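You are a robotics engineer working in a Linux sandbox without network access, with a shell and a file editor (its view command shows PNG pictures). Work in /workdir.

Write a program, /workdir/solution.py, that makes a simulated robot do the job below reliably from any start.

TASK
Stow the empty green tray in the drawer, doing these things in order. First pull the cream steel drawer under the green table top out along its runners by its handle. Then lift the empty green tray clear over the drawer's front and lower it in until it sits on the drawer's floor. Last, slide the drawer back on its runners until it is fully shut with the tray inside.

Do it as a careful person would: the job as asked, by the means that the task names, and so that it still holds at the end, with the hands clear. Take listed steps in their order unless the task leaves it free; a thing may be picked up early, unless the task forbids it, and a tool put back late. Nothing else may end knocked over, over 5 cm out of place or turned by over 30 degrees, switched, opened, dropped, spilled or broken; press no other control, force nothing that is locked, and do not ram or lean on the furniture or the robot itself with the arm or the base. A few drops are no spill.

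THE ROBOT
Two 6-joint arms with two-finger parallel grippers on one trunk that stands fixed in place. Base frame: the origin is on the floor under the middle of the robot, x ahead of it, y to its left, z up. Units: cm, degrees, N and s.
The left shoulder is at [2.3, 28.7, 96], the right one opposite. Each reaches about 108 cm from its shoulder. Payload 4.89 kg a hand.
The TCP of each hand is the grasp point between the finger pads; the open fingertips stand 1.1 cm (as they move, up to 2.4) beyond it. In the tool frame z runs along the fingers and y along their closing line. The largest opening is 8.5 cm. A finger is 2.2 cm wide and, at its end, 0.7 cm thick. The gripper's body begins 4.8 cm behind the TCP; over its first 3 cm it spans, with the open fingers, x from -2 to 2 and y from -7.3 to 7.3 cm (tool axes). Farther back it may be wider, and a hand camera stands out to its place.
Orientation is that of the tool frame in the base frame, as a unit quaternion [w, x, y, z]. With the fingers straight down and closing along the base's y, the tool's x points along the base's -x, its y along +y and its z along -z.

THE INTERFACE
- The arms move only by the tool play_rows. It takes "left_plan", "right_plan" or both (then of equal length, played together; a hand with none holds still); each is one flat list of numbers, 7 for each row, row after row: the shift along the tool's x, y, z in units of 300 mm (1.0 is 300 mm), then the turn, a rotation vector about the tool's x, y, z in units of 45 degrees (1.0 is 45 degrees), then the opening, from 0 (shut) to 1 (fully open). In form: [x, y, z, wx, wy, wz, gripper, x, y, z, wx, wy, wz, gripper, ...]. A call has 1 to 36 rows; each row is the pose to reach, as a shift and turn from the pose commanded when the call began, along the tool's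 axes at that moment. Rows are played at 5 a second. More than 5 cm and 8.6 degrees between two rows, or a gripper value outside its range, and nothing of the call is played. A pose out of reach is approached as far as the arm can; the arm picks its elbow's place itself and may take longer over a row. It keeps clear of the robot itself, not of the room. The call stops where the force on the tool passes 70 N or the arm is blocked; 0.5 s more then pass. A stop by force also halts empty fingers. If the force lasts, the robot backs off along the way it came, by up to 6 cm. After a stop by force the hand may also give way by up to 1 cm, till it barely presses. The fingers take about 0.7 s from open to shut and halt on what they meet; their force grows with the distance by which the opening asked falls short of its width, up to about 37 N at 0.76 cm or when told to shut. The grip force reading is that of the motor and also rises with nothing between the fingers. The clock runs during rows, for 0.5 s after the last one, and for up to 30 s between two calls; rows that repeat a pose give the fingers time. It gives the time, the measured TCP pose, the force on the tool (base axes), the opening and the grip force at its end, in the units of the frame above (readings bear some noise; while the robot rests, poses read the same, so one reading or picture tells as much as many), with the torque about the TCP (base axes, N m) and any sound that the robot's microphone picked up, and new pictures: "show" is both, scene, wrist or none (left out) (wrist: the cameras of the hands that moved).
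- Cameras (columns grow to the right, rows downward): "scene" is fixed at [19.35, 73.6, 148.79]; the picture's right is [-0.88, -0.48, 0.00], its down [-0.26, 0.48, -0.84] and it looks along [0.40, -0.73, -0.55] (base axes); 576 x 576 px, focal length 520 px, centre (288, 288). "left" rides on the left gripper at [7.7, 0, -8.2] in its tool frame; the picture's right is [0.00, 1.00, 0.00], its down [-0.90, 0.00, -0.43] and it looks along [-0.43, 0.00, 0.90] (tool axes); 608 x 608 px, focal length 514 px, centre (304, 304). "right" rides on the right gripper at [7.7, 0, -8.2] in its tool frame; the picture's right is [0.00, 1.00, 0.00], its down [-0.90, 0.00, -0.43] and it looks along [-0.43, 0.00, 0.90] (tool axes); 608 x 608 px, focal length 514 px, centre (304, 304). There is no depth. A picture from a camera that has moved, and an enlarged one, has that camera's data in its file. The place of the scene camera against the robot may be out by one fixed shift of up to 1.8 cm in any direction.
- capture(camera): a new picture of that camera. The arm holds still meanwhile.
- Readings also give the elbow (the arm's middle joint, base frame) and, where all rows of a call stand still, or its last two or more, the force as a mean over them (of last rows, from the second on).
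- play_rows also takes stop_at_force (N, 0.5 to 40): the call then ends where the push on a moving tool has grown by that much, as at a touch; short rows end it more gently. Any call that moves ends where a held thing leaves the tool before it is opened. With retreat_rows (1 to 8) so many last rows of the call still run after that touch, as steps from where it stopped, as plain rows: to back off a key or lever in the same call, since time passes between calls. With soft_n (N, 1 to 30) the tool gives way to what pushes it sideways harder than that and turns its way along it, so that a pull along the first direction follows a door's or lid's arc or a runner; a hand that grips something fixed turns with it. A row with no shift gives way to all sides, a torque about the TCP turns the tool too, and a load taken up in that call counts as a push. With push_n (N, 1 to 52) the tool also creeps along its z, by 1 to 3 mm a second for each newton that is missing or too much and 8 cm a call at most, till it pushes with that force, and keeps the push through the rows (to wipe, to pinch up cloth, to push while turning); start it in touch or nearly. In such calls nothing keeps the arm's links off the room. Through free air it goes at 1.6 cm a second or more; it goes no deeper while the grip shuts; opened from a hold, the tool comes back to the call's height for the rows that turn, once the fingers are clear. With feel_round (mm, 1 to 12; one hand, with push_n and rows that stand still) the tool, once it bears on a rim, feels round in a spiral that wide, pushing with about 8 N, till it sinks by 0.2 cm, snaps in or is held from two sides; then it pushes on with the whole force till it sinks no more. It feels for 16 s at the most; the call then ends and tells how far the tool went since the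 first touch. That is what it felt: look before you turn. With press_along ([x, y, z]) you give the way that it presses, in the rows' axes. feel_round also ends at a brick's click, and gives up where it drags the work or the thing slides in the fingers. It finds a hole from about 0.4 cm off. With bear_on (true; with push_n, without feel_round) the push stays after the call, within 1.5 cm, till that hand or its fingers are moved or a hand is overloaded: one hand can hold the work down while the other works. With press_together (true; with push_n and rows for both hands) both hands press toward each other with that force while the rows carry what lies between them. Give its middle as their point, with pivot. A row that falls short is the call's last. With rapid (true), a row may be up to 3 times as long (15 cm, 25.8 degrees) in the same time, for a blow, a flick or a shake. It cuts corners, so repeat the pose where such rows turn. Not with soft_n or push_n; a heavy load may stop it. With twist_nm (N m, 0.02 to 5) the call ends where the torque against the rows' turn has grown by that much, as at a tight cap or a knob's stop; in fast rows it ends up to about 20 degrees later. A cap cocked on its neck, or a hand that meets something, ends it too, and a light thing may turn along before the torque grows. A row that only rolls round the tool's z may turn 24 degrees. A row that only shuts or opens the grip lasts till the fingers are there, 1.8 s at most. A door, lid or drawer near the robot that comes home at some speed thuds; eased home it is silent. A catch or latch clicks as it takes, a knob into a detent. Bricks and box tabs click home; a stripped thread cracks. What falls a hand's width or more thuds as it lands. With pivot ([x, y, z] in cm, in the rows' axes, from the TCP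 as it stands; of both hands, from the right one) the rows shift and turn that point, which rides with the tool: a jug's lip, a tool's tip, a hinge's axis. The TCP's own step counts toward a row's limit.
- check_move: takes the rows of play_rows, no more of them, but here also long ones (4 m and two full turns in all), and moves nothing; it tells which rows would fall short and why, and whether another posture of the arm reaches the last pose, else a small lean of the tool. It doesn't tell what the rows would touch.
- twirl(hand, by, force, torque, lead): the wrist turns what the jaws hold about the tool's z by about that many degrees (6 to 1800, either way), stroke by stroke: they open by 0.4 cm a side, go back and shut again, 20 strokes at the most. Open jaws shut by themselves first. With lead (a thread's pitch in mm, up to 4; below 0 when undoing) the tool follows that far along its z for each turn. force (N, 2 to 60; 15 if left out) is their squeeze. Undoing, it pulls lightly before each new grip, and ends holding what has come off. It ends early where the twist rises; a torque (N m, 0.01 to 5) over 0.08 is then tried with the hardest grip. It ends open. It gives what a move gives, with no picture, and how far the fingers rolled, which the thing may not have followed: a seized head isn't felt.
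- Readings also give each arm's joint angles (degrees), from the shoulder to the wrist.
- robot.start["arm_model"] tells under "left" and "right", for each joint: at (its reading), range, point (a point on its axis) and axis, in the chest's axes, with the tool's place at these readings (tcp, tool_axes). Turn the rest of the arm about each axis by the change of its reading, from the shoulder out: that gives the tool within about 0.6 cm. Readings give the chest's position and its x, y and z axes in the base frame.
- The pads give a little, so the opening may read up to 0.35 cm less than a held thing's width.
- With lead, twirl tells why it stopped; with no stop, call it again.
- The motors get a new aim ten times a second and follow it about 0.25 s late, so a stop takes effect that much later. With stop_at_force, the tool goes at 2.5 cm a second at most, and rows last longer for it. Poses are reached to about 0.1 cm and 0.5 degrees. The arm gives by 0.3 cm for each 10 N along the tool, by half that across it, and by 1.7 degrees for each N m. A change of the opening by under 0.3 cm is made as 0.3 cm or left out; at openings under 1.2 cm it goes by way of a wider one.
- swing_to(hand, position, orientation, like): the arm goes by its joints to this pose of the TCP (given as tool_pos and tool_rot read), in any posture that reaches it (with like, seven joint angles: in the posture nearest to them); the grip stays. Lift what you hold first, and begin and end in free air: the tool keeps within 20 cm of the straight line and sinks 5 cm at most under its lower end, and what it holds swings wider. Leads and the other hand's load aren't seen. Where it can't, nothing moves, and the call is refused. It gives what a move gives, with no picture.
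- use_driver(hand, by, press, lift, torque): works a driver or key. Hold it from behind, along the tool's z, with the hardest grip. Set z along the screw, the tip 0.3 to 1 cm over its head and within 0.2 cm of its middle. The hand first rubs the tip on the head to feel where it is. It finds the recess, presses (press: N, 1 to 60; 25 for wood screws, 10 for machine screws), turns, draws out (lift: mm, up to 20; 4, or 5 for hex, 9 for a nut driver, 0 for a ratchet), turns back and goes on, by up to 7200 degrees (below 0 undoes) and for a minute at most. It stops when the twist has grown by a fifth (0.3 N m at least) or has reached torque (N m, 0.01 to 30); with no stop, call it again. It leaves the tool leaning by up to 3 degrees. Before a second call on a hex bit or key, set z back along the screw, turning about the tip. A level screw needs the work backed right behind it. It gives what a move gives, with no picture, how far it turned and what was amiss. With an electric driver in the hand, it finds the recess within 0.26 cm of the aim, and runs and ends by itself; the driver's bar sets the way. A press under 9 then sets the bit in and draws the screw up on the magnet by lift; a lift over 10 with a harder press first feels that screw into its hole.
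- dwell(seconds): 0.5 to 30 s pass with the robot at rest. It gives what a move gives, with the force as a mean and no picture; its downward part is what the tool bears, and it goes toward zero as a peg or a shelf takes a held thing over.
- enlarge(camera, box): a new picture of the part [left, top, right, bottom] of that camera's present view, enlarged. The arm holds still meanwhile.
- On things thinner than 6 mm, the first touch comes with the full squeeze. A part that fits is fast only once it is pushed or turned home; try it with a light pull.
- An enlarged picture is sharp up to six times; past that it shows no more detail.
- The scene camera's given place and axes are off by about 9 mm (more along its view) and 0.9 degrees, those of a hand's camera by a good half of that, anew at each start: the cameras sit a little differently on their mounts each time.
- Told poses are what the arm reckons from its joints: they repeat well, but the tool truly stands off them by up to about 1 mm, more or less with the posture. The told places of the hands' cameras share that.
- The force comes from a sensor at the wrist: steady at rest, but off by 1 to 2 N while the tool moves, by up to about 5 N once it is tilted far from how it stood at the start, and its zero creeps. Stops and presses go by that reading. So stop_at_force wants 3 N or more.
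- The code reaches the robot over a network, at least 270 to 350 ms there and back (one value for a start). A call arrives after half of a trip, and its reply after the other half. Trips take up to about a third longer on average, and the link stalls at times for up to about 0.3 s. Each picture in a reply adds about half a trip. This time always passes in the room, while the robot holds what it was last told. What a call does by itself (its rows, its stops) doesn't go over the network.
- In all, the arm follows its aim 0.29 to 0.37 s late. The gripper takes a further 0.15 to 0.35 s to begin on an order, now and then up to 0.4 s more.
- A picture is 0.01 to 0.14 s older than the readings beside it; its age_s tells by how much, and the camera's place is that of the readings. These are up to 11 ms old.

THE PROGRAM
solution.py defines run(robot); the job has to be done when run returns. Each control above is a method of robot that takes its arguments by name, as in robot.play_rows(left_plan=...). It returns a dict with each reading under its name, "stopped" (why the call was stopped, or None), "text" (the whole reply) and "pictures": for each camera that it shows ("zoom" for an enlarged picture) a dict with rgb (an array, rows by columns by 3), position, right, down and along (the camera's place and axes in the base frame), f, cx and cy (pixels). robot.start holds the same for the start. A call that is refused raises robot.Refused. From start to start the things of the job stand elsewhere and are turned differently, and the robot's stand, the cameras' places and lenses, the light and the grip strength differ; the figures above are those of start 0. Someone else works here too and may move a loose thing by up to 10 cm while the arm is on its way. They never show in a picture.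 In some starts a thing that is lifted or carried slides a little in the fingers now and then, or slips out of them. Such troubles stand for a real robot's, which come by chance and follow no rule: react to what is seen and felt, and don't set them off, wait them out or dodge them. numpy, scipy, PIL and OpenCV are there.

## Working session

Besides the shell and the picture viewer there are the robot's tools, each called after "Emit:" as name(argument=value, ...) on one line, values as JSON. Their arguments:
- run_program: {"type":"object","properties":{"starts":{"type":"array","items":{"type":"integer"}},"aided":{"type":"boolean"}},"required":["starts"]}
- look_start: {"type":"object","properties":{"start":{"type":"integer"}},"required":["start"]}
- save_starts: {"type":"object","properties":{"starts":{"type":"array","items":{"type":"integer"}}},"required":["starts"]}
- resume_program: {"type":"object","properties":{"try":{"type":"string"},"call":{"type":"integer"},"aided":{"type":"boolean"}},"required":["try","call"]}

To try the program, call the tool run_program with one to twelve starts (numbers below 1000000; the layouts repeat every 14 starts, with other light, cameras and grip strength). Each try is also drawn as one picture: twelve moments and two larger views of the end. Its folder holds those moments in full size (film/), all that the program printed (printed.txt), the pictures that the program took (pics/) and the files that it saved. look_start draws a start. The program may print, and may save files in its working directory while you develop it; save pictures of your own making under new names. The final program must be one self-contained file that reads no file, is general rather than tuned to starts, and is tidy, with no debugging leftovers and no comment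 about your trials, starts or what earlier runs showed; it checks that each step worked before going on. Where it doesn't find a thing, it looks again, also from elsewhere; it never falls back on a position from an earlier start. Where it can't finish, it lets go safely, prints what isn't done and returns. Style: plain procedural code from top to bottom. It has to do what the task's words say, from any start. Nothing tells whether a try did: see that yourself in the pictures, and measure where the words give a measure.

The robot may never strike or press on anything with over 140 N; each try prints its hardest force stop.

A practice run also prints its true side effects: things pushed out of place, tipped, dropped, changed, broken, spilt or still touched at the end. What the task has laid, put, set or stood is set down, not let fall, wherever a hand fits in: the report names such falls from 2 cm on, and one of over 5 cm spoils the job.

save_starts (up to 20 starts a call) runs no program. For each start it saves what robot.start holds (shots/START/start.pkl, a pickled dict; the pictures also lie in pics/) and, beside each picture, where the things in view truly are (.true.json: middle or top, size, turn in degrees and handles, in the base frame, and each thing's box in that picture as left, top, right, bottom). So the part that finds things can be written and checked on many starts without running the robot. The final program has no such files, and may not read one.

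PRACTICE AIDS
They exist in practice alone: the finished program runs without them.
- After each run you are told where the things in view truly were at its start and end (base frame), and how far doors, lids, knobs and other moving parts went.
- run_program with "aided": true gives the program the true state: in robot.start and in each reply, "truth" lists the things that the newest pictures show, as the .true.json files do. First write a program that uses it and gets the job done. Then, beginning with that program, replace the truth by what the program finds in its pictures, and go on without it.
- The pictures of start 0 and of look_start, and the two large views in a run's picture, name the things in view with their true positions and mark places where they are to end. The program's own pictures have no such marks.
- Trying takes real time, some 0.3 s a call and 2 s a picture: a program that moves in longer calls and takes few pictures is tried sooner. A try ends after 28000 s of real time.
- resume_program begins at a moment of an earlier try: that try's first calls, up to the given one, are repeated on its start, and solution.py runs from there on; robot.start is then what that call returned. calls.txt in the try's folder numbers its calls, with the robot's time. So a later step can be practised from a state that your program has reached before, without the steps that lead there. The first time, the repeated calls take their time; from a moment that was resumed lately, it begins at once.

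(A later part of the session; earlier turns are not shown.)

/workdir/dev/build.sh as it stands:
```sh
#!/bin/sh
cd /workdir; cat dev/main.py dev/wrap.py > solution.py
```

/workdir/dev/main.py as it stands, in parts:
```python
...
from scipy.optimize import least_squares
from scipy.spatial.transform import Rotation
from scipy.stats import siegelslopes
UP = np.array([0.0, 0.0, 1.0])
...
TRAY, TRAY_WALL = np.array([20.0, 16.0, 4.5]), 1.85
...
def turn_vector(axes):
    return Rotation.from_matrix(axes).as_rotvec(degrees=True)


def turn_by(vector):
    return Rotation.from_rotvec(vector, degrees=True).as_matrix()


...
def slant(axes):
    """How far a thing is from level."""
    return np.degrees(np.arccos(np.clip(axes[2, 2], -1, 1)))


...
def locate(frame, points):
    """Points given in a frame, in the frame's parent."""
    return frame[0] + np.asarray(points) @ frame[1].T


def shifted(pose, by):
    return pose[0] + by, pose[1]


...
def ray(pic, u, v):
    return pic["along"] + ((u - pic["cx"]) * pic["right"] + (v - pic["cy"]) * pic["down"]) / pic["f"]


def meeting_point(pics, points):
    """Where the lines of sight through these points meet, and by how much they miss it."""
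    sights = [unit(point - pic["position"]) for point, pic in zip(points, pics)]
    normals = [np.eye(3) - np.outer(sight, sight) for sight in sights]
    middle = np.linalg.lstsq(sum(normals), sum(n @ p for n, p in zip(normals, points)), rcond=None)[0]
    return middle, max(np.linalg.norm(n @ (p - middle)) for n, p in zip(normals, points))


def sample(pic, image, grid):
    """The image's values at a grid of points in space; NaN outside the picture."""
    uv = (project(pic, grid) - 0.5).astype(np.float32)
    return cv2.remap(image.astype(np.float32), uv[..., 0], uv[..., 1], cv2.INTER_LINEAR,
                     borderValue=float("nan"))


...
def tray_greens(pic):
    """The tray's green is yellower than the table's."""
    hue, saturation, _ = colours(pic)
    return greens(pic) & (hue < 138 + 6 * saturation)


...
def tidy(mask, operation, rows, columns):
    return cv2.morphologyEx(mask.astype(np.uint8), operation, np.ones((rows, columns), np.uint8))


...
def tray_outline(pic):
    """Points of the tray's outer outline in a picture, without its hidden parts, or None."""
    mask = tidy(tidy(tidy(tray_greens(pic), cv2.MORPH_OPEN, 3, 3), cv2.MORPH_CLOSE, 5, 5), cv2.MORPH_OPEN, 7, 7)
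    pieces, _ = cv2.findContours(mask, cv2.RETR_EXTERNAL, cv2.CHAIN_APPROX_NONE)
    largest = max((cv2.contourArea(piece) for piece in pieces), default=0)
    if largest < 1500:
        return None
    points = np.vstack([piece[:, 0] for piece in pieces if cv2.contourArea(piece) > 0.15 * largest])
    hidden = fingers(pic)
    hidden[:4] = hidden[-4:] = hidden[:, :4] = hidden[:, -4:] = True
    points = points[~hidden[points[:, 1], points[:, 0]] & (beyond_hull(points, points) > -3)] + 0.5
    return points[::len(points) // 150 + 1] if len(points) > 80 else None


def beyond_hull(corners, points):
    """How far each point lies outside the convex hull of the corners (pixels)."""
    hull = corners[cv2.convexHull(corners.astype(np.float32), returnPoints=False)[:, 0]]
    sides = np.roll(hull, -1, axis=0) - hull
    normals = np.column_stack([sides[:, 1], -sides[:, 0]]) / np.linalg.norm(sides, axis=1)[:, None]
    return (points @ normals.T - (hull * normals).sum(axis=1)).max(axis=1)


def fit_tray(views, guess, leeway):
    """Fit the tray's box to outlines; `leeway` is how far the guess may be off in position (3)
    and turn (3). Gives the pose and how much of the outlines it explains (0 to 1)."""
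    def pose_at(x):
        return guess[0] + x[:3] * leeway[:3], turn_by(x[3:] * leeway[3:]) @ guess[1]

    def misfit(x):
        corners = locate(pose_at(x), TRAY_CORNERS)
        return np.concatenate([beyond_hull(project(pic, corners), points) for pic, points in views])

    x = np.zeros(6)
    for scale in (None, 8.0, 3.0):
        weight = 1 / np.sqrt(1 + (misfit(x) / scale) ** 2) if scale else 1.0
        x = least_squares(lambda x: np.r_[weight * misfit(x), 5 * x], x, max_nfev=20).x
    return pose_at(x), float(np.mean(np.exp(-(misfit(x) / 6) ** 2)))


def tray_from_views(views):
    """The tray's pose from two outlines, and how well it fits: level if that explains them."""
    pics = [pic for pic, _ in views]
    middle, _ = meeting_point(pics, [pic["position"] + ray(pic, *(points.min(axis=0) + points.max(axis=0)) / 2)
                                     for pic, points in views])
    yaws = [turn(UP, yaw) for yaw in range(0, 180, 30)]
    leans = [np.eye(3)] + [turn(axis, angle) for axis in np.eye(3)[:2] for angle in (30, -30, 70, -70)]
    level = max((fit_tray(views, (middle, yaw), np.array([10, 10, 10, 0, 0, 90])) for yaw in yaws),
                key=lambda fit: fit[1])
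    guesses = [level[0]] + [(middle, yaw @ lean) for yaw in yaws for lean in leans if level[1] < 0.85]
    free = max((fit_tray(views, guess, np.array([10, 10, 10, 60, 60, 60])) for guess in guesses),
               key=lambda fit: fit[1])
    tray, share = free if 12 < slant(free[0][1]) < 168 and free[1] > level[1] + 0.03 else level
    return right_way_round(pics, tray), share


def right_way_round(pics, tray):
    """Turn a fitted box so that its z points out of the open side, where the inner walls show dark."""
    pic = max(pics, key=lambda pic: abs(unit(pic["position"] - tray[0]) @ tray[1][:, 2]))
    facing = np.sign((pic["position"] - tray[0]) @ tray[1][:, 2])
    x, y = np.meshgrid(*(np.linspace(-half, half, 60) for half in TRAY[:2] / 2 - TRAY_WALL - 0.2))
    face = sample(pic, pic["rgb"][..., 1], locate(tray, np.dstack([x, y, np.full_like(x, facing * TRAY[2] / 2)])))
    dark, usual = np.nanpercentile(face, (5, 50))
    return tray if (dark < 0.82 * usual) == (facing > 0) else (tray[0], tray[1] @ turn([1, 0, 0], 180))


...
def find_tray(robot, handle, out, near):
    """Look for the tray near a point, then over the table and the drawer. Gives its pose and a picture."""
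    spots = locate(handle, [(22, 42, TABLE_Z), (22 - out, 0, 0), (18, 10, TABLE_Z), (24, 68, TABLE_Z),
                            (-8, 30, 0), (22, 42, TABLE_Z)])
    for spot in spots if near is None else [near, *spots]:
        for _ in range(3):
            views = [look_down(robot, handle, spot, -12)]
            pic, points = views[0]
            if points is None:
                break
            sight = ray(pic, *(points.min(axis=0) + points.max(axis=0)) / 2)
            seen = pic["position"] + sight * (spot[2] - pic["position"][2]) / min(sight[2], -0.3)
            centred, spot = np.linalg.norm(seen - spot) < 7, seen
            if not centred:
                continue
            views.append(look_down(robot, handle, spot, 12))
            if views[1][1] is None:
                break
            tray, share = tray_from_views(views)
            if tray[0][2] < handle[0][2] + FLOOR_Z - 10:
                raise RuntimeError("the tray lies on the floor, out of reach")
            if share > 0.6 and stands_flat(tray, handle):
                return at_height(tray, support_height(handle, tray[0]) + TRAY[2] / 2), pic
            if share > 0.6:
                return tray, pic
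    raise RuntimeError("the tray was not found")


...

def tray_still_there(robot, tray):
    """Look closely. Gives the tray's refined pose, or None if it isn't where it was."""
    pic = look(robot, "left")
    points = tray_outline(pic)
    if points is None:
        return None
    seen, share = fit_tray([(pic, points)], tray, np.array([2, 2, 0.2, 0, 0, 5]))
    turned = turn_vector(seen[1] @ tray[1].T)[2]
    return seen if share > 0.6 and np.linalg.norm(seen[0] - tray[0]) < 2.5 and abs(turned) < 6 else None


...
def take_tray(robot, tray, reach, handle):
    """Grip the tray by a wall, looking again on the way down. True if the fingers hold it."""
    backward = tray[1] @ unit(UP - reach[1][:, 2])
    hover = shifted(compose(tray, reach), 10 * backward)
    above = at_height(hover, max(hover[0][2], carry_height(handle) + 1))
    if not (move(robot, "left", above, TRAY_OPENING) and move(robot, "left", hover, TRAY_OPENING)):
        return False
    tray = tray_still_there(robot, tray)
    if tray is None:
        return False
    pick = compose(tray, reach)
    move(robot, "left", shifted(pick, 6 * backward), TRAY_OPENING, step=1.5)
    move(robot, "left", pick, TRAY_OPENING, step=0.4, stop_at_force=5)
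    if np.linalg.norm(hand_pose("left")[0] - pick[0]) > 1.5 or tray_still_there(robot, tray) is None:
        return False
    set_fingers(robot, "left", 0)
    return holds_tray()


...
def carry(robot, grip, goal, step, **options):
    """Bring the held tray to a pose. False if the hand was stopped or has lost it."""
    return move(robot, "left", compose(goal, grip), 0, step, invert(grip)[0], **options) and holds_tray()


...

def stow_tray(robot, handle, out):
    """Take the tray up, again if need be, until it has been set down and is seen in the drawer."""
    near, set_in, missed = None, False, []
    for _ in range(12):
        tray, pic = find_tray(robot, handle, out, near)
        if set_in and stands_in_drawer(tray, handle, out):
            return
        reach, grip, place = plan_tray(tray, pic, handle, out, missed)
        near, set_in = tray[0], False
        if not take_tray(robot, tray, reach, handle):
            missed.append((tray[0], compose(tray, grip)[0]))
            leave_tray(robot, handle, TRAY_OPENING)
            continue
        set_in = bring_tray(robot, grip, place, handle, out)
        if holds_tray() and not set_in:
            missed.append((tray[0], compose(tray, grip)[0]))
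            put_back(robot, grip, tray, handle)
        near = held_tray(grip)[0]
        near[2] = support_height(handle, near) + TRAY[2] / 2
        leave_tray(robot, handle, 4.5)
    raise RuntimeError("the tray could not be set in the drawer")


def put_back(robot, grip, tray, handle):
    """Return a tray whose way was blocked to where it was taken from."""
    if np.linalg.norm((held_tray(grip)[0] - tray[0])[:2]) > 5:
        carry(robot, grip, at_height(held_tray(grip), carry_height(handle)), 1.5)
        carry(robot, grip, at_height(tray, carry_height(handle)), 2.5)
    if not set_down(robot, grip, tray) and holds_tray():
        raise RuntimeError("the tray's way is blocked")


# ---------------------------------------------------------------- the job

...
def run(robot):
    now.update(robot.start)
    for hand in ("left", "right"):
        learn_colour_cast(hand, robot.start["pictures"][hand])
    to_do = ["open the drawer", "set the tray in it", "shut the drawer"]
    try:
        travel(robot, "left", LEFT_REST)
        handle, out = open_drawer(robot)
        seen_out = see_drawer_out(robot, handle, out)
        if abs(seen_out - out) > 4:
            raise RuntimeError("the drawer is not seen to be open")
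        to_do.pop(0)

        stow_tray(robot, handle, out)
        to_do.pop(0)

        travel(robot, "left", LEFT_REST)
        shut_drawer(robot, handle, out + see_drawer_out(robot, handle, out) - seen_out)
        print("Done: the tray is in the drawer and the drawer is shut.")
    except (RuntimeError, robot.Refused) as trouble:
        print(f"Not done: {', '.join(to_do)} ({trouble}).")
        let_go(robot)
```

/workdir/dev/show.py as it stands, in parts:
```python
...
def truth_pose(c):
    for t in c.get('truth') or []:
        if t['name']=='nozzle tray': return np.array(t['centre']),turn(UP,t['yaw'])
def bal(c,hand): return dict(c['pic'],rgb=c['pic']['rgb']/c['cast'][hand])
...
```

View /tmp/sheet.png

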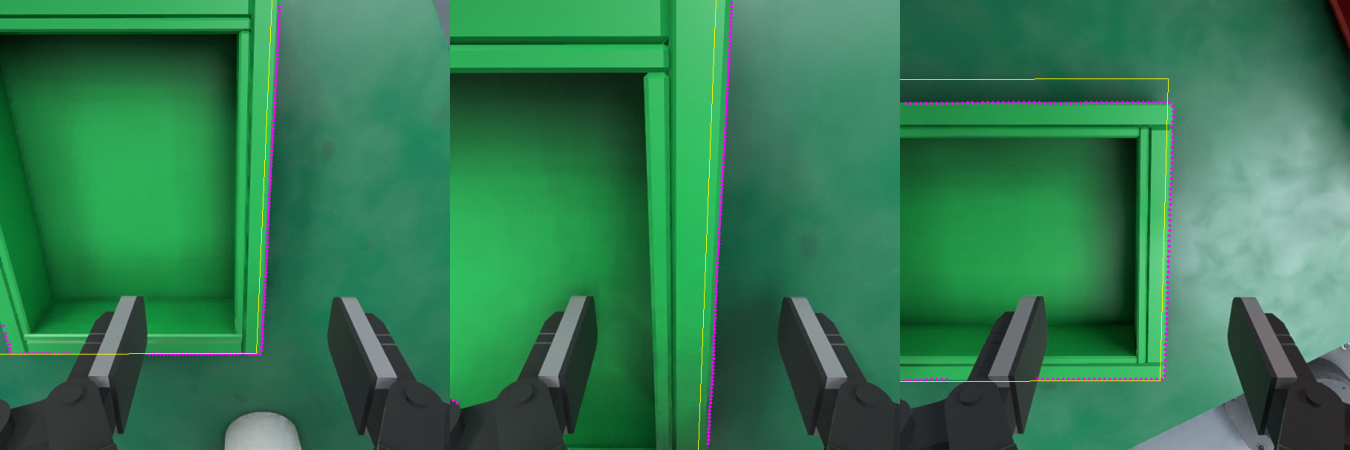

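```bash
cd /workdir; grep -h "^54 " runs/016_start352/log.txt | cut -c100-420; cd dev; python - <<'E'
s=open('main.py').read()
old='''    points = points[~hidden[points[:, 1], points[:, 0]] & (beyond_hull(points, points) > -3)] + 0.5
    return points[::len(points) // 150 + 1] if len(points) > 80 else None
'''
new='''    points = points[~hidden[points[:, 1], points[:, 0]] & (beyond_hull(points, points) > -3)]
    points = points[KDTree(points).query_ball_point(points, 30, return_length=True) > 25] + 0.5
    return points[::len(points) // 150 + 1] if len(points) > 80 else None
'''
assert old in s
s=s.replace(old,new).replace('from scipy.spatial.transform import','from scipy.spatial import KDTree\nfrom scipy.spatial.transform import')
open('main2.py','w').write(s)
E
cat > t14.py <<'E'
import pickle,sys,re,glob,numpy as np
import main,main2
from main import *
from show import *
N=0
for r in sorted(glob.glob('/workdir/runs/0[01]*_*')):
    try: L=open(r+'/log.txt').read().split('\n')
    except: continue
    if '012_start114' in r: continue
    prev=None
    for i,l in enumerate(L):
        mm=re.search(r'-> (tray_still_there |tray_from_views \()<\[(.*?)\] \[(.*?)\]>',l)
        if mm:
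            prev=(mm.group(1)[5],(np.array(mm.group(2).split(),float),turn_by(np.array(mm.group(3).split(),float))))
            if prev[0]=='f' and slant(prev[1][1])<6: prev[1][0][2]=82.35 if prev[1][0][2]>75 else 63.85
        m=re.match(r'(\d+) CAP left tray_still_there',l)
        if not m or prev is None: continue
        n=int(m.group(1)); c=pickle.load(open(f'{r}/c{n:03d}.pkl','rb'))
        if 'cast' not in c: continue
        pic=bal(c,'left'); T=truth_pose(c); tray=prev[1]; N+=1
        moved=np.linalg.norm((T[0]-tray[0])[:2]) if T else -1
        o=[];bad=False
        for M in (main,main2):
            pts=M.tray_outline(pic)
            if pts is None: o.append('no outline'); bad=True; continue
            seen, share = fit_tray([(pic, pts)], tray, np.array([2, 2, 0.2, 0, 0, 5]))
            turned = turn_vector(seen[1] @ tray[1].T)[2]; d=np.linalg.norm(seen[0]-tray[0])
            o.append(f'share {share:.2f} shift {d:.1f} turn {turned:.1f}')
            bad|= share<0.8 or d>(1.2 if prev[0]=='s' else 2) or abs(turned)>3
        if bad or moved>2.5: print(r[-12:],n,'close' if prev[0]=='s' else 'hover',f'moved {moved:.1f}',*o,sep=' | ')
print(N)
E
python t14.py
```

```text
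9 42.9 STOP stopped in row 31 (right hand): the force on the tool changed by as much as was asked; the commanded pose now  heard: thud  DR -0.0 TRAY [102.4, -22.7, 63.7] y-180.0 t0
/009_start29 | 48 | close | moved 0.2 | share 0.98 shift 1.9 turn -0.2 | share 1.00 shift 0.1 turn -0.1
/010_start16 | 30 | close | moved 10.0 | share 0.65 shift 6.8 turn 8.0 | share 0.72 shift 6.7 turn 11.3
/010_start17 | 30 | close | moved 7.9 | share 0.11 shift 15.0 turn -6.8 | share 0.11 shift 15.0 turn -6.8
/010_start26 | 62 | close | moved 0.5 | share 0.80 shift 0.5 turn -0.6 | share 0.80 shift 0.5 turn -0.6
011_start101 | 30 | close | moved 6.3 | share 0.85 shift 5.2 turn 88.3 | share 0.86 shift 5.2 turn 88.4
011_start101 | 40 | hover | moved 1.4 | share 0.98 shift 2.2 turn -0.3 | share 0.98 shift 2.2 turn -0.3
011_start110 | 30 | close | moved 9.1 | no outline | no outline
011_start110 | 44 | close | moved 0.2 | share 0.88 shift 3.3 turn -1.1 | share 0.91 shift 0.3 turn -1.3
012_start115 | 30 | close | moved 5.1 | share 0.97 shift 3.0 turn 90.5 | share 0.98 shift 3.0 turn 90.5
012_start128 | 30 | close | moved 0.3 | share 0.73 shift 2.4 turn -4.7 | share 0.72 shift 0.6 turn -4.7
016_start327 | 30 | close | moved 7.4 | share 0.68 shift 5.6 turn 1.4 | share 0.74 shift 5.6 turn 0.9
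016_start354 | 30 | close | moved 0.3 | share 0.98 shift 4.9 turn 0.1 | share 0.99 shift 0.0 turn 0.1
016_start354 | 40 | hover | moved 1.4 | share 0.96 shift 2.8 turn 0.1 | share 0.96 shift 2.8 turn 0.1
016_start354 | 52 | close | moved 0.5 | share 0.83 shift 1.5 turn -0.0 | share 0.80 shift 1.2 turn -0.0
162
```

```bash
cd /workdir/dev; cp main2.py main.py; python - <<'E'
s=open('main.py').read()
def rep(a,b):
    global s
    assert s.count(a)==1,a
    s=s.replace(a,b)
rep('''def tray_still_there(robot, tray):
    """Look closely. Gives the tray's refined pose, or None if it isn't where it was."""
''','''def tray_still_there(robot, tray, within):
    """Look closely. Gives the tray's refined pose, or None if it isn't where it was."""
''')
rep("np.linalg.norm(seen[0] - tray[0]) < 2.5 and abs(turned) < 6","np.linalg.norm(seen[0] - tray[0]) < within and abs(turned) < 6")
rep("tray = tray_still_there(robot, tray)\n","tray = tray_still_there(robot, tray, 4.0)\n")
rep("or tray_still_there(robot, tray) is None","or tray_still_there(robot, tray, 2.5) is None")
i=s.index('def put_back'); j=s.index('# ---------------------------------------------------------------- the job')
pb=s[i:j]; s=s[:i]+s[j:]
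rep('def stow_tray(',pb+'def stow_tray(')
rep('''    """Points of the tray's outer outline in a picture, without its hidden parts, or None."""''','''    """Points of the tray's outer outline in a picture, without hidden parts and stray bits, or None."""''')
open('main.py','w').write(s)
E
cat > fault.py <<'E'

# ======== fault injection ========
_mode=[None]; _cnt=[0]
_sg=seen_grip; _sd=set_down; _st=slide_to; _run0=run; _carry=carry
def seen_grip(robot,grip):
    if _mode[0]=='A': raise RuntimeError('injected over the drawer')
    return _sg(robot,grip)
def set_down(robot,grip,place):
    _cnt[0]+=1
    if _mode[0]=='B' and _cnt[0]==1:
        carry(robot,grip,shifted(place,10*UP),2.5); return False
    return _sd(robot,grip,place)
def slide_to(robot,handle,to):
    if _mode[0]=='C': raise RuntimeError('injected at the shut drawer')
    if _mode[0]=='D' and to<5: raise RuntimeError('injected at the open drawer')
    return _st(robot,handle,to)
def run(robot):
    x=[t for t in robot.start['truth'] if t['name']=='nozzle tray'][0]['centre'][0]
    _mode[0]={92.1:'A',96.2:'B',97.9:'C',100.3:'D'}[x]
    _run0(robot)
E
cat main.py fault.py wrap.py > ../solution.py; python -c "import main"
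```

```text
(no output)
```

Emit:
run_program(starts=[14,18,20,23], aided=true)

```text
start 14: the program ran to its end; ended at 131 s after 52 calls; force stops 0; side effects: none; picture: runs/017_start14/film.png
truly, at the start (base frame, cm): moulding table tool drawer middle [90.5, -21.0, 64.9], slid to 0.0 (shut 0.0, open 36.0); nozzle tray middle [92.1, 22.8, 82.2], turned 62.0 degrees; scrap housing middle [88.0, -27.1, 82.2], turned -90.0 degrees
truly, at the end (base frame, cm): moulding table tool drawer middle [56.2, -21.0, 64.9], slid to 34.34 (shut 0.0, open 36.0); nozzle tray middle [58.8, -21.7, 63.7], turned 90.0 degrees; moulding table tool drawer top [57.7, -21.0, 61.5], turned -90.0 degrees; scrap housing middle [88.0, -27.1, 82.2], turned -90.0 degrees; scrap housing middle [88.0, -13.1, 82.2], turned -90.0 degrees; scrap tray middle [92.0, -20.0, 83.0], turned -90.0 degrees
truly, parts that move: moulding table tool drawer slides from 0 (shut) to 360 (open) mm: 0 at the start, 0 to 343.4 on the way, 343.4 at the end
Not done: set the tray in it, shut the drawer (injected over the drawer).

start 18: the program ran to its end; ended at 229 s after 81 calls; force stops 0; side effects: none; picture: runs/017_start18/film.png
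truly, at the start (base frame, cm): moulding table tool drawer middle [95.5, -26.0, 64.9], slid to 0.0 (shut 0.0, open 36.0); nozzle tray middle [96.2, 15.0, 82.2], turned -121.0 degrees
truly, at the end (base frame, cm): moulding table tool drawer middle [95.5, -26.0, 64.9], slid to 0.0 (shut 0.0, open 36.0); nozzle tray middle [97.5, -26.8, 63.7], turned 180.0 degrees; scrap housing middle [93.0, -18.1, 82.2], turned -90.0 degrees; scrap housing middle [93.0, -32.1, 82.2], turned -90.0 degrees; scrap tray middle [97.0, -25.0, 83.0], turned -90.0 degrees; scrap housing middle [101.0, -18.1, 82.2], turned -90.0 degrees; scrap housing middle [101.0, -32.1, 82.2], turned -90.0 degrees
truly, parts that move: moulding table tool drawer slides from 0 (shut) to 360 (open) mm: 0 at the start, 0 to 343.4 on the way, 0 at the end
Done: the tray is in the drawer and the drawer is shut.

start 20: the program ran to its end; ended at 34 s after 16 calls; force stops 0; side effects: none; picture: runs/017_start20/film.png
truly, at the start (base frame, cm): moulding table tool drawer middle [100.5, -21.0, 64.9], slid to 0.0 (shut 0.0, open 36.0); nozzle tray middle [97.9, 17.8, 82.2], turned 11.0 degrees; scrap housing middle [98.0, -27.1, 82.2], turned -90.0 degrees
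truly, at the end (base frame, cm): moulding table tool drawer middle [100.5, -21.0, 64.9], slid to 0.01 (shut 0.0, open 36.0); nozzle tray middle [97.9, 17.8, 82.2], turned 11.0 degrees; scrap housing middle [98.0, -13.1, 82.2], turned -90.0 degrees; scrap housing middle [98.0, -27.1, 82.2], turned -90.0 degrees; scrap tray middle [102.0, -20.0, 83.0], turned -90.0 degrees; scrap housing middle [106.0, -13.1, 82.2], turned -90.0 degrees; scrap housing middle [106.0, -27.1, 82.2], turned -90.0 degrees
truly, parts that move: moulding table tool drawer slides from 0 (shut) to 360 (open) mm: 0 at the start, 0 to 0.1 on the way, 0.1 at the end
Not done: open the drawer, set the tray in it, shut the drawer (injected at the shut drawer).

start 23: the program ran to its end; ended at 138 s after 54 calls; force stops 0; side effects: none; picture: runs/017_start23/film.png
truly, at the start (base frame, cm): moulding table tool drawer middle [100.5, -21.0, 64.9], slid to 0.0 (shut 0.0, open 36.0); nozzle tray middle [100.3, 16.6, 82.2], turned -37.0 degrees
truly, at the end (base frame, cm): moulding table tool drawer middle [66.4, -21.0, 64.9], slid to 34.15 (shut 0.0, open 36.0); nozzle tray middle [68.4, -21.3, 63.7], turned 0.0 degrees; moulding table tool drawer top [67.9, -21.0, 61.5], turned -90.0 degrees
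truly, parts that move: moulding table tool drawer slides from 0 (shut) to 360 (open) mm: 0 at the start, 0 to 341.5 on the way, 341.5 at the end
Not done: shut the drawer (injected at the open drawer).
```

```bash
cd /workdir/dev; bash build.sh; rm -f main2.py; df -h /workdir | tail -1
```

```text
/dev/vda        252G  4.1G   78G   5% /
```

Emit:
run_program(starts=[400,401,402,403,404,405,406,407,408,409,410,411], aided=true)

```text
start 400: the program ran to its end; ended at 158 s after 57 calls; force stops 0; side effects: none; picture: runs/018_start400/film.png
truly, at the start (base frame, cm): moulding table tool drawer middle [95.5, -26.0, 64.9], slid to 0.0 (shut 0.0, open 36.0); nozzle tray middle [98.1, 17.8, 82.2], turned 45.0 degrees
truly, at the end (base frame, cm): moulding table tool drawer middle [95.5, -26.0, 64.9], slid to 0.0 (shut 0.0, open 36.0); nozzle tray middle [97.6, -24.8, 63.7], turned 90.0 degrees; scrap housing middle [93.0, -18.1, 82.2], turned -90.0 degrees; scrap housing middle [93.0, -32.1, 82.2], turned -90.0 degrees; scrap tray middle [97.0, -25.0, 83.0], turned -90.0 degrees; scrap housing middle [101.0, -18.1, 82.2], turned -90.0 degrees; scrap housing middle [101.0, -32.1, 82.2], turned -90.0 degrees
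truly, parts that move: moulding table tool drawer slides from 0 (shut) to 360 (open) mm: 0 at the start, 0 to 344.4 on the way, 0 at the end
Done: the tray is in the drawer and the drawer is shut.

start 401: the program ran to its end; ended at 160 s after 57 calls; force stops 0; side effects: none; picture: runs/018_start401/film.png
truly, at the start (base frame, cm): moulding table tool drawer middle [100.5, -21.0, 64.9], slid to 0.0 (shut 0.0, open 36.0); nozzle tray middle [100.3, 16.6, 82.2], turned -37.0 degrees
truly, at the end (base frame, cm): moulding table tool drawer middle [100.5, -21.0, 64.9], slid to 0.0 (shut 0.0, open 36.0); nozzle tray middle [102.8, -20.8, 63.7], turned 0.0 degrees; scrap housing middle [98.0, -13.1, 82.2], turned -90.0 degrees; scrap housing middle [98.0, -27.1, 82.2], turned -90.0 degrees; scrap tray middle [102.0, -20.0, 83.0], turned -90.0 degrees; scrap housing middle [106.0, -13.1, 82.2], turned -90.0 degrees; scrap housing middle [106.0, -27.1, 82.2], turned -90.0 degrees
truly, parts that move: moulding table tool drawer slides from 0 (shut) to 360 (open) mm: 0 at the start, 0 to 344.9 on the way, 0 at the end
Done: the tray is in the drawer and the drawer is shut.

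start 402: the program ran to its end; ended at 157 s after 57 calls; force stops 0; side effects: none; picture: runs/018_start402/film.png
truly, at the start (base frame, cm): moulding table tool drawer middle [100.5, -26.0, 64.9], slid to 0.0 (shut 0.0, open 36.0); nozzle tray middle [97.6, 16.8, 82.2], turned -115.0 degrees
truly, at the end (base frame, cm): moulding table tool drawer middle [100.5, -26.0, 64.9], slid to 0.0 (shut 0.0, open 36.0); nozzle tray middle [102.7, -25.2, 63.7], turned -90.0 degrees; scrap housing middle [98.0, -18.1, 82.2], turned -90.0 degrees; scrap housing middle [98.0, -32.1, 82.2], turned -90.0 degrees; scrap tray middle [102.0, -25.0, 83.0], turned -90.0 degrees; scrap housing middle [106.0, -18.1, 82.2], turned -90.0 degrees; scrap housing middle [106.0, -32.1, 82.2], turned -90.0 degrees
truly, parts that move: moulding table tool drawer slides from 0 (shut) to 360 (open) mm: 0 at the start, 0 to 342.4 on the way, 0 at the end
Done: the tray is in the drawer and the drawer is shut.

start 403: the program ran to its end; ended at 157 s after 57 calls; force stops 0; side effects: none; picture: runs/018_start403/film.png
truly, at the start (base frame, cm): moulding table tool drawer middle [90.5, -26.0, 64.9], slid to 0.0 (shut 0.0, open 36.0); nozzle tray middle [87.9, 11.7, 82.2], turned 52.0 degrees
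truly, at the end (base frame, cm): moulding table tool drawer middle [90.5, -26.0, 64.9], slid to 0.0 (shut 0.0, open 36.0); nozzle tray middle [90.6, -27.5, 63.7], turned 90.0 degrees; scrap housing middle [88.0, -18.1, 82.2], turned -90.0 degrees; scrap housing middle [88.0, -32.1, 82.2], turned -90.0 degrees; scrap tray middle [92.0, -25.0, 83.0], turned -90.0 degrees; scrap housing middle [96.0, -18.1, 82.2], turned -90.0 degrees; scrap housing middle [96.0, -32.1, 82.2], turned -90.0 degrees
truly, parts that move: moulding table tool drawer slides from 0 (shut) to 360 (open) mm: 0 at the start, 0 to 346.4 on the way, 0 at the end
Done: the tray is in the drawer and the drawer is shut.

start 404: the program ran to its end; ended at 187 s after 71 calls; force stops 0; side effects: none; picture: runs/018_start404/film.png
truly, at the start (base frame, cm): moulding table tool drawer middle [95.5, -21.0, 64.9], slid to 0.0 (shut 0.0, open 36.0); nozzle tray middle [98.3, 19.4, 82.2], turned -116.0 degrees
truly, at the end (base frame, cm): moulding table tool drawer middle [95.5, -21.0, 64.9], slid to 0.0 (shut 0.0, open 36.0); nozzle tray middle [97.8, -19.9, 63.7], turned -90.0 degrees; scrap housing middle [93.0, -13.1, 82.2], turned -90.0 degrees; scrap housing middle [93.0, -27.1, 82.2], turned -90.0 degrees; scrap tray middle [97.0, -20.0, 83.0], turned -90.0 degrees; scrap housing middle [101.0, -13.1, 82.2], turned -90.0 degrees; scrap housing middle [101.0, -27.1, 82.2], turned -90.0 degrees
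truly, parts that move: moulding table tool drawer slides from 0 (shut) to 360 (open) mm: 0 at the start, 0 to 345 on the way, 0 at the end
Done: the tray is in the drawer and the drawer is shut.

start 405: the program ran to its end; ended at 197 s after 72 calls; force stops 0; side effects: none; picture: runs/018_start405/film.png
truly, at the start (base frame, cm): moulding table tool drawer middle [95.5, -26.0, 64.9], slid to 0.0 (shut 0.0, open 36.0); nozzle tray middle [96.3, 15.3, 82.2], turned 82.0 degrees
truly, at the end (base frame, cm): moulding table tool drawer middle [95.5, -26.0, 64.9], slid to 0.0 (shut 0.0, open 36.0); nozzle tray middle [97.9, -25.9, 63.7], turned 90.0 degrees; scrap housing middle [93.0, -18.1, 82.2], turned -90.0 degrees; scrap housing middle [93.0, -32.1, 82.2], turned -90.0 degrees; scrap tray middle [97.0, -25.0, 83.0], turned -90.0 degrees; scrap housing middle [101.0, -18.1, 82.2], turned -90.0 degrees; scrap housing middle [101.0, -32.1, 82.2], turned -90.0 degrees
truly, parts that move: moulding table tool drawer slides from 0 (shut) to 360 (open) mm: 0 at the start, 0 to 345.2 on the way, 0 at the end
Done: the tray is in the drawer and the drawer is shut.

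start 406: the program ran to its end; ended at 183 s after 68 calls; force stops 0; side effects: none; picture: runs/018_start406/film.png
truly, at the start (base frame, cm): moulding table tool drawer middle [90.5, -21.0, 64.9], slid to 0.0 (shut 0.0, open 36.0); nozzle tray middle [92.1, 22.8, 82.2], turned 62.0 degrees; scrap housing middle [88.0, -27.1, 82.2], turned -90.0 degrees; scrap tray middle [92.0, -20.0, 83.0], turned -90.0 degrees; scrap housing middle [96.0, -27.1, 82.2], turned -90.0 degrees; scrap housing middle [88.0, -13.1, 82.2], turned -90.0 degrees; scrap housing middle [96.0, -13.1, 82.2], turned -90.0 degrees
truly, at the end (base frame, cm): moulding table tool drawer middle [90.5, -21.0, 64.9], slid to 0.0 (shut 0.0, open 36.0); nozzle tray middle [91.3, -23.1, 63.7], turned 90.0 degrees; scrap housing middle [88.0, -13.1, 82.2], turned -90.0 degrees; scrap housing middle [88.0, -27.1, 82.2], turned -90.0 degrees; scrap tray middle [92.0, -20.0, 83.0], turned -90.0 degrees; scrap housing middle [96.0, -13.1, 82.2], turned -90.0 degrees; scrap housing middle [96.0, -27.1, 82.2], turned -90.0 degrees
truly, parts that move: moulding table tool drawer slides from 0 (shut) to 360 (open) mm: 0 at the start, 0 to 344.8 on the way, 0 at the end
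Done: the tray is in the drawer and the drawer is shut.

start 407: the program ran to its end; ended at 161 s after 57 calls; force stops 0; side effects: none; picture: runs/018_start407/film.png
truly, at the start (base frame, cm): moulding table tool drawer middle [90.5, -21.0, 64.9], slid to 0.0 (shut 0.0, open 36.0); nozzle tray middle [87.4, 22.8, 82.2], turned -80.0 degrees; scrap housing middle [88.0, -27.1, 82.2], turned -90.0 degrees
truly, at the end (base frame, cm): moulding table tool drawer middle [90.5, -21.0, 64.9], slid to 0.0 (shut 0.0, open 36.0); nozzle tray middle [92.9, -20.9, 63.7], turned -90.0 degrees; scrap housing middle [88.0, -13.1, 82.2], turned -90.0 degrees; scrap housing middle [88.0, -27.1, 82.2], turned -90.0 degrees; scrap tray middle [92.0, -20.0, 83.0], turned -90.0 degrees; scrap housing middle [96.0, -13.1, 82.2], turned -90.0 degrees; scrap housing middle [96.0, -27.1, 82.2], turned -90.0 degrees
truly, parts that move: moulding table tool drawer slides from 0 (shut) to 360 (open) mm: 0 at the start, 0 to 345 on the way, 0 at the end
Done: the tray is in the drawer and the drawer is shut.

start 408: the program ran to its end; ended at 183 s after 70 calls; force stops 0; side effects: none; picture: runs/018_start408/film.png
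truly, at the start (base frame, cm): moulding table tool drawer middle [100.5, -21.0, 64.9], slid to 0.0 (shut 0.0, open 36.0); nozzle tray middle [102.9, 22.2, 82.2], turned -118.0 degrees
truly, at the end (base frame, cm): moulding table tool drawer middle [100.5, -21.0, 64.9], slid to 0.0 (shut 0.0, open 36.0); nozzle tray middle [103.3, -23.1, 63.7], turned -180.0 degrees; scrap housing middle [98.0, -13.1, 82.2], turned -90.0 degrees; scrap housing middle [98.0, -27.1, 82.2], turned -90.0 degrees; scrap tray middle [102.0, -20.0, 83.0], turned -90.0 degrees; scrap housing middle [106.0, -13.1, 82.2], turned -90.0 degrees; scrap housing middle [106.0, -27.1, 82.2], turned -90.0 degrees
truly, parts that move: moulding table tool drawer slides from 0 (shut) to 360 (open) mm: 0 at the start, 0 to 342.3 on the way, 0 at the end
Done: the tray is in the drawer and the drawer is shut.

start 409: the program ran to its end; ended at 156 s after 57 calls; force stops 0; side effects: none; picture: runs/018_start409/film.png
truly, at the start (base frame, cm): moulding table tool drawer middle [100.5, -26.0, 64.9], slid to 0.0 (shut 0.0, open 36.0); nozzle tray middle [103.5, 14.4, 82.2], turned 38.0 degrees
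truly, at the end (base frame, cm): moulding table tool drawer middle [100.5, -26.0, 64.9], slid to 0.0 (shut 0.0, open 36.0); nozzle tray middle [102.1, -27.4, 63.7], turned 0.0 degrees; scrap housing middle [98.0, -18.1, 82.2], turned -90.0 degrees; scrap housing middle [98.0, -32.1, 82.2], turned -90.0 degrees; scrap tray middle [102.0, -25.0, 83.0], turned -90.0 degrees; scrap housing middle [106.0, -18.1, 82.2], turned -90.0 degrees; scrap housing middle [106.0, -32.1, 82.2], turned -90.0 degrees
truly, parts that move: moulding table tool drawer slides from 0 (shut) to 360 (open) mm: 0 at the start, 0 to 345.6 on the way, 0 at the end
Done: the tray is in the drawer and the drawer is shut.

start 410: the program ran to its end; ended at 159 s after 57 calls; force stops 0; side effects: none; picture: runs/018_start410/film.png
truly, at the start (base frame, cm): moulding table tool drawer middle [95.5, -26.0, 64.9], slid to 0.0 (shut 0.0, open 36.0); nozzle tray middle [96.2, 15.0, 82.2], turned -121.0 degrees
truly, at the end (base frame, cm): moulding table tool drawer middle [95.5, -26.0, 64.9], slid to 0.0 (shut 0.0, open 36.0); nozzle tray middle [97.8, -25.8, 63.7], turned -90.0 degrees; scrap housing middle [93.0, -18.1, 82.2], turned -90.0 degrees; scrap housing middle [93.0, -32.1, 82.2], turned -90.0 degrees; scrap tray middle [97.0, -25.0, 83.0], turned -90.0 degrees; scrap housing middle [101.0, -18.1, 82.2], turned -90.0 degrees; scrap housing middle [101.0, -32.1, 82.2], turned -90.0 degrees
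truly, parts that move: moulding table tool drawer slides from 0 (shut) to 360 (open) mm: 0 at the start, 0 to 347.2 on the way, 0 at the end
Done: the tray is in the drawer and the drawer is shut.

start 411: the program ran to its end; ended at 198 s after 72 calls; force stops 0; side effects: none; picture: runs/018_start411/film.png
truly, at the start (base frame, cm): moulding table tool drawer middle [95.5, -16.0, 64.9], slid to 0.0 (shut 0.0, open 36.0); nozzle tray middle [96.1, 25.0, 82.2], turned 144.0 degrees; scrap housing middle [93.0, -22.1, 82.2], turned -90.0 degrees; scrap tray middle [97.0, -15.0, 83.0], turned -90.0 degrees; scrap housing middle [93.0, -8.1, 82.2], turned -90.0 degrees; scrap housing middle [101.0, -22.1, 82.2], turned -90.0 degrees
truly, at the end (base frame, cm): moulding table tool drawer middle [95.5, -16.0, 64.9], slid to 0.0 (shut 0.0, open 36.0); nozzle tray middle [97.7, -16.3, 63.7], turned 90.0 degrees; scrap housing middle [93.0, -8.1, 82.2], turned -90.0 degrees; scrap housing middle [93.0, -22.1, 82.2], turned -90.0 degrees; scrap tray middle [97.0, -15.0, 83.0], turned -90.0 degrees; scrap housing middle [101.0, -8.1, 82.2], turned -90.0 degrees; scrap housing middle [101.0, -22.1, 82.2], turned -90.0 degrees
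truly, parts that move: moulding table tool drawer slides from 0 (shut) to 360 (open) mm: 0 at the start, 0 to 347.6 on the way, 0 at the end
Done: the tray is in the drawer and the drawer is shut.
```

```bash
cd /workdir; python dev/sm.py 018
```

```text
400 Fmax 18 felt 34.39; out 34.30; out 34.30 | ok
401 Fmax 18 felt 34.57; out 33.90; out 33.90 | ok
402 Fmax 16 felt 34.33; out 34.00; share 0.89; out 34.00 | ok
403 Fmax 17 felt 34.67; out 35.00; out 35.10 | ok
404 Fmax 18 felt 34.62; out 34.80; 32:SLIP [98.8, 19.1, 82.2] y-116.0 t0; out 34.80 | ok
405 Fmax 16 felt 34.63; out 34.10; 33:SLIP [94.1, 6.5, 82.6] y88.0 t2; out 34.10 | ok
406 Fmax 16 felt 34.59; out 34.00; share 0.87; 29:touch stow_tray/take_tray; take_tray-; share 0.89; out 34.00 | ok
407 Fmax 15 felt 34.54; out 34.40; out 34.40 | ok
408 Fmax 18 felt 34.35; out 32.80; 29:touch stow_tray/take_tray; take_tray-; out 32.80 | ok
409 Fmax 16 felt 34.67; out 34.40; out 34.40 | ok
410 Fmax 13 felt 34.72; out 34.20; out 34.30 | ok
411 Fmax 14 felt 34.66; out 34.50; 33:SLIP [95.2, 21.1, 82.2] y122.0 t0; out 34.50 | ok
```

```bash
cd /workdir/dev; python - <<'E'
import ast,re
s=open('main.py').read(); t=ast.parse(s)
names=[]
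for n in t.body:
    if isinstance(n,ast.FunctionDef): names.append(n.name)
    if isinstance(n,ast.Assign): names+=[x.id for tg in n.targets for x in ast.walk(tg) if isinstance(x,ast.Name)]
    if isinstance(n,(ast.Import,ast.ImportFrom)): names+=[(a.asname or a.name) for a in n.names]
print('unused',[n for n in names if len(re.findall(r'\b'+n+r'\b',s))<2])
order={n.name:n.lineno for n in t.body if isinstance(n,ast.FunctionDef)}
for n in t.body:
    if isinstance(n,ast.FunctionDef):
        used={x.id for x in ast.walk(n) if isinstance(x,ast.Name) and isinstance(x.ctx,ast.Load)}
        later=[u for u in used if order.get(u,0)>n.lineno]
        st={x.id for x in ast.walk(n) if isinstance(x,ast.Name) and isinstance(x.ctx,ast.Store)}|{a.arg for a in n.args.args}
        un=[v for v in st if v not in used and v!='_']
        sh=[v for v in st if v in order]
        if later or un or sh: print(n.name,'later',later,'unused',un,'shadows',sh)
print([ (i+1,len(l)) for i,l in enumerate(s.split('\n')) if len(l)>110])
print(re.findall(r'truth|open\(|pickle|print\(',s))
E
grep -n "0.2\b.*higher\|start" main.py | head -20; tail -c 50 main.py | od -c | tail -3
```

```text
unused ['run']
learn_colour_cast later ['colours'] unused [] shadows []
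fingers later ['tidy'] unused [] shadows []
take_handle later ['leave_handle'] unused [] shadows []
tray_outline later ['beyond_hull'] unused [] shadows []
tray_from_views later ['right_way_round'] unused [] shadows []
[(509, 112), (550, 111), (568, 114)]
['print(', 'print(']
144:def line(hand, start, goal, step=3.5, pivot=np.zeros(3)):
146:    (yaw0, lean0), (yaw1, lean1) = yaw_and_lean(hand, start), yaw_and_lean(hand, goal)
147:    point0, point1 = start[0] + start[1] @ pivot, goal[0] + goal[1] @ pivot
155:        if all(np.linalg.norm(a[0] - b[0]) < 4.8 for a, b in zip([start] + poses, poses)):
267:    """About 0.2 higher on cream paint than on steel or the grey floor, in any light."""
443:    start = drawn_out(handle)
444:    outs = np.linspace(start, to, min(36, int(abs(to - start) / step) + 1) + 1)
445:    held = bar_in_hand() + start * handle[1][:, 0], handle[1]
871:    now.update(robot.start)
873:        learn_colour_cast(hand, robot.start["pictures"][hand])
0000040                   l   e   t   _   g   o   (   r   o   b   o   t
0000060   )  \n
0000062
```

```bash
cd /workdir/dev; cp main.py main_v2.py; python - <<'E'
import re
s=open('main.py').read()
def rep(a,b):
    global s
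    assert s.count(a)==1,a
    s=s.replace(a,b)
def cut(name):
    global s
    m=re.search(r'^def '+name+r'\(.*?\n\n\n',s,flags=re.S|re.M); s=s[:m.start()]+s[m.end():]; return m.group(0)
def before(name,other):
    global s
    t=cut(name); i=s.index('\ndef '+other+'(')+1; s=s[:i]+t+s[i:]
before('tidy','learn_colour_cast'); before('colours','learn_colour_cast')
before('leave_handle','take_handle'); before('beyond_hull','tray_outline'); before('right_way_round','tray_from_views')
rep('''    mask = tidy(tidy(tidy(tray_greens(pic), cv2.MORPH_OPEN, 3, 3), cv2.MORPH_CLOSE, 5, 5), cv2.MORPH_OPEN, 7, 7)
''','''    mask = tray_greens(pic)
    for operation, size in ((cv2.MORPH_OPEN, 3), (cv2.MORPH_CLOSE, 5), (cv2.MORPH_OPEN, 7)):
        mask = tidy(mask, operation, size, size)
''')
rep('''    middle, _ = meeting_point(pics, [pic["position"] + ray(pic, *(points.min(axis=0) + points.max(axis=0)) / 2)
                                     for pic, points in views])
''','''    middle, _ = meeting_point(pics, [pic["position"] + sight_to_middle(pic, points) for pic, points in views])
''')
rep('''            sight = ray(pic, *(points.min(axis=0) + points.max(axis=0)) / 2)
''','''            sight = sight_to_middle(pic, points)
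''')
rep('''def fit_tray(''','''def sight_to_middle(pic, outline):
    return ray(pic, *(outline.min(axis=0) + outline.max(axis=0)) / 2)


def fit_tray(''')
rep('''    face = sample(pic, pic["rgb"][..., 1], locate(tray, np.dstack([x, y, np.full_like(x, facing * TRAY[2] / 2)])))
    dark, usual = np.nanpercentile(face, (5, 50))
''','''    face = locate(tray, np.dstack([x, y, np.full_like(x, facing * TRAY[2] / 2)]))
    dark, usual = np.nanpercentile(sample(pic, pic["rgb"][..., 1], face), (5, 50))
''')
rep("except (RuntimeError, robot.Refused) as trouble:","except (RuntimeError, ValueError, robot.Refused) as trouble:")
open('main.py','w').write(s)
print([ (i+1,len(l)) for i,l in enumerate(s.split('\n')) if len(l)>110], len(s.split('\n')))
import numpy as np
from scipy.spatial import KDTree
p=np.zeros((0,2),np.int32); print(p[KDTree(p).query_ball_point(p,30,return_length=True)>25].shape)
E
cat > t15.py <<'E'
import pickle,numpy as np,main,main_v2
from show import bal
for r in ('018_start400','018_start406','016_start354'):
    cs=[pickle.load(open(f'/workdir/runs/{r}/c{n:03d}.pkl','rb')) for n in (22,24)]
    for M in (main_v2,main):
        pics=[bal(c,'left') for c in cs]; t,sh=M.tray_from_views([(p,M.tray_outline(p)) for p in pics]); print(r,t[0].round(3),M.turn_vector(t[1]).round(2),round(sh,3))
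E
python t15.py; diff <(sort main.py) <(sort main_v2.py) | grep -c '^[<>]'
```

```text
[] 897
(0, 2)
018_start400 [97.544 18.01  81.767] [ 0.    0.   45.41] 0.971
018_start400 [97.544 18.01  81.767] [ 0.    0.   45.41] 0.971
018_start406 [91.391 21.957 82.553] [ 0.    0.   61.61] 0.87
018_start406 [91.391 21.957 82.553] [ 0.    0.   61.61] 0.87
016_start354 [97.521 15.362 81.411] [ 0.    0.   58.94] 0.941
016_start354 [97.521 15.362 81.411] [ 0.    0.   58.94] 0.941
19
```

```bash
cd /workdir; cp dev/main.py solution.py; python -c "import ast;ast.parse(open('solution.py').read())"; md5sum solution.py
```

```text
6a97a3a4bbcaba446d6968295554c2d9  solution.py
```

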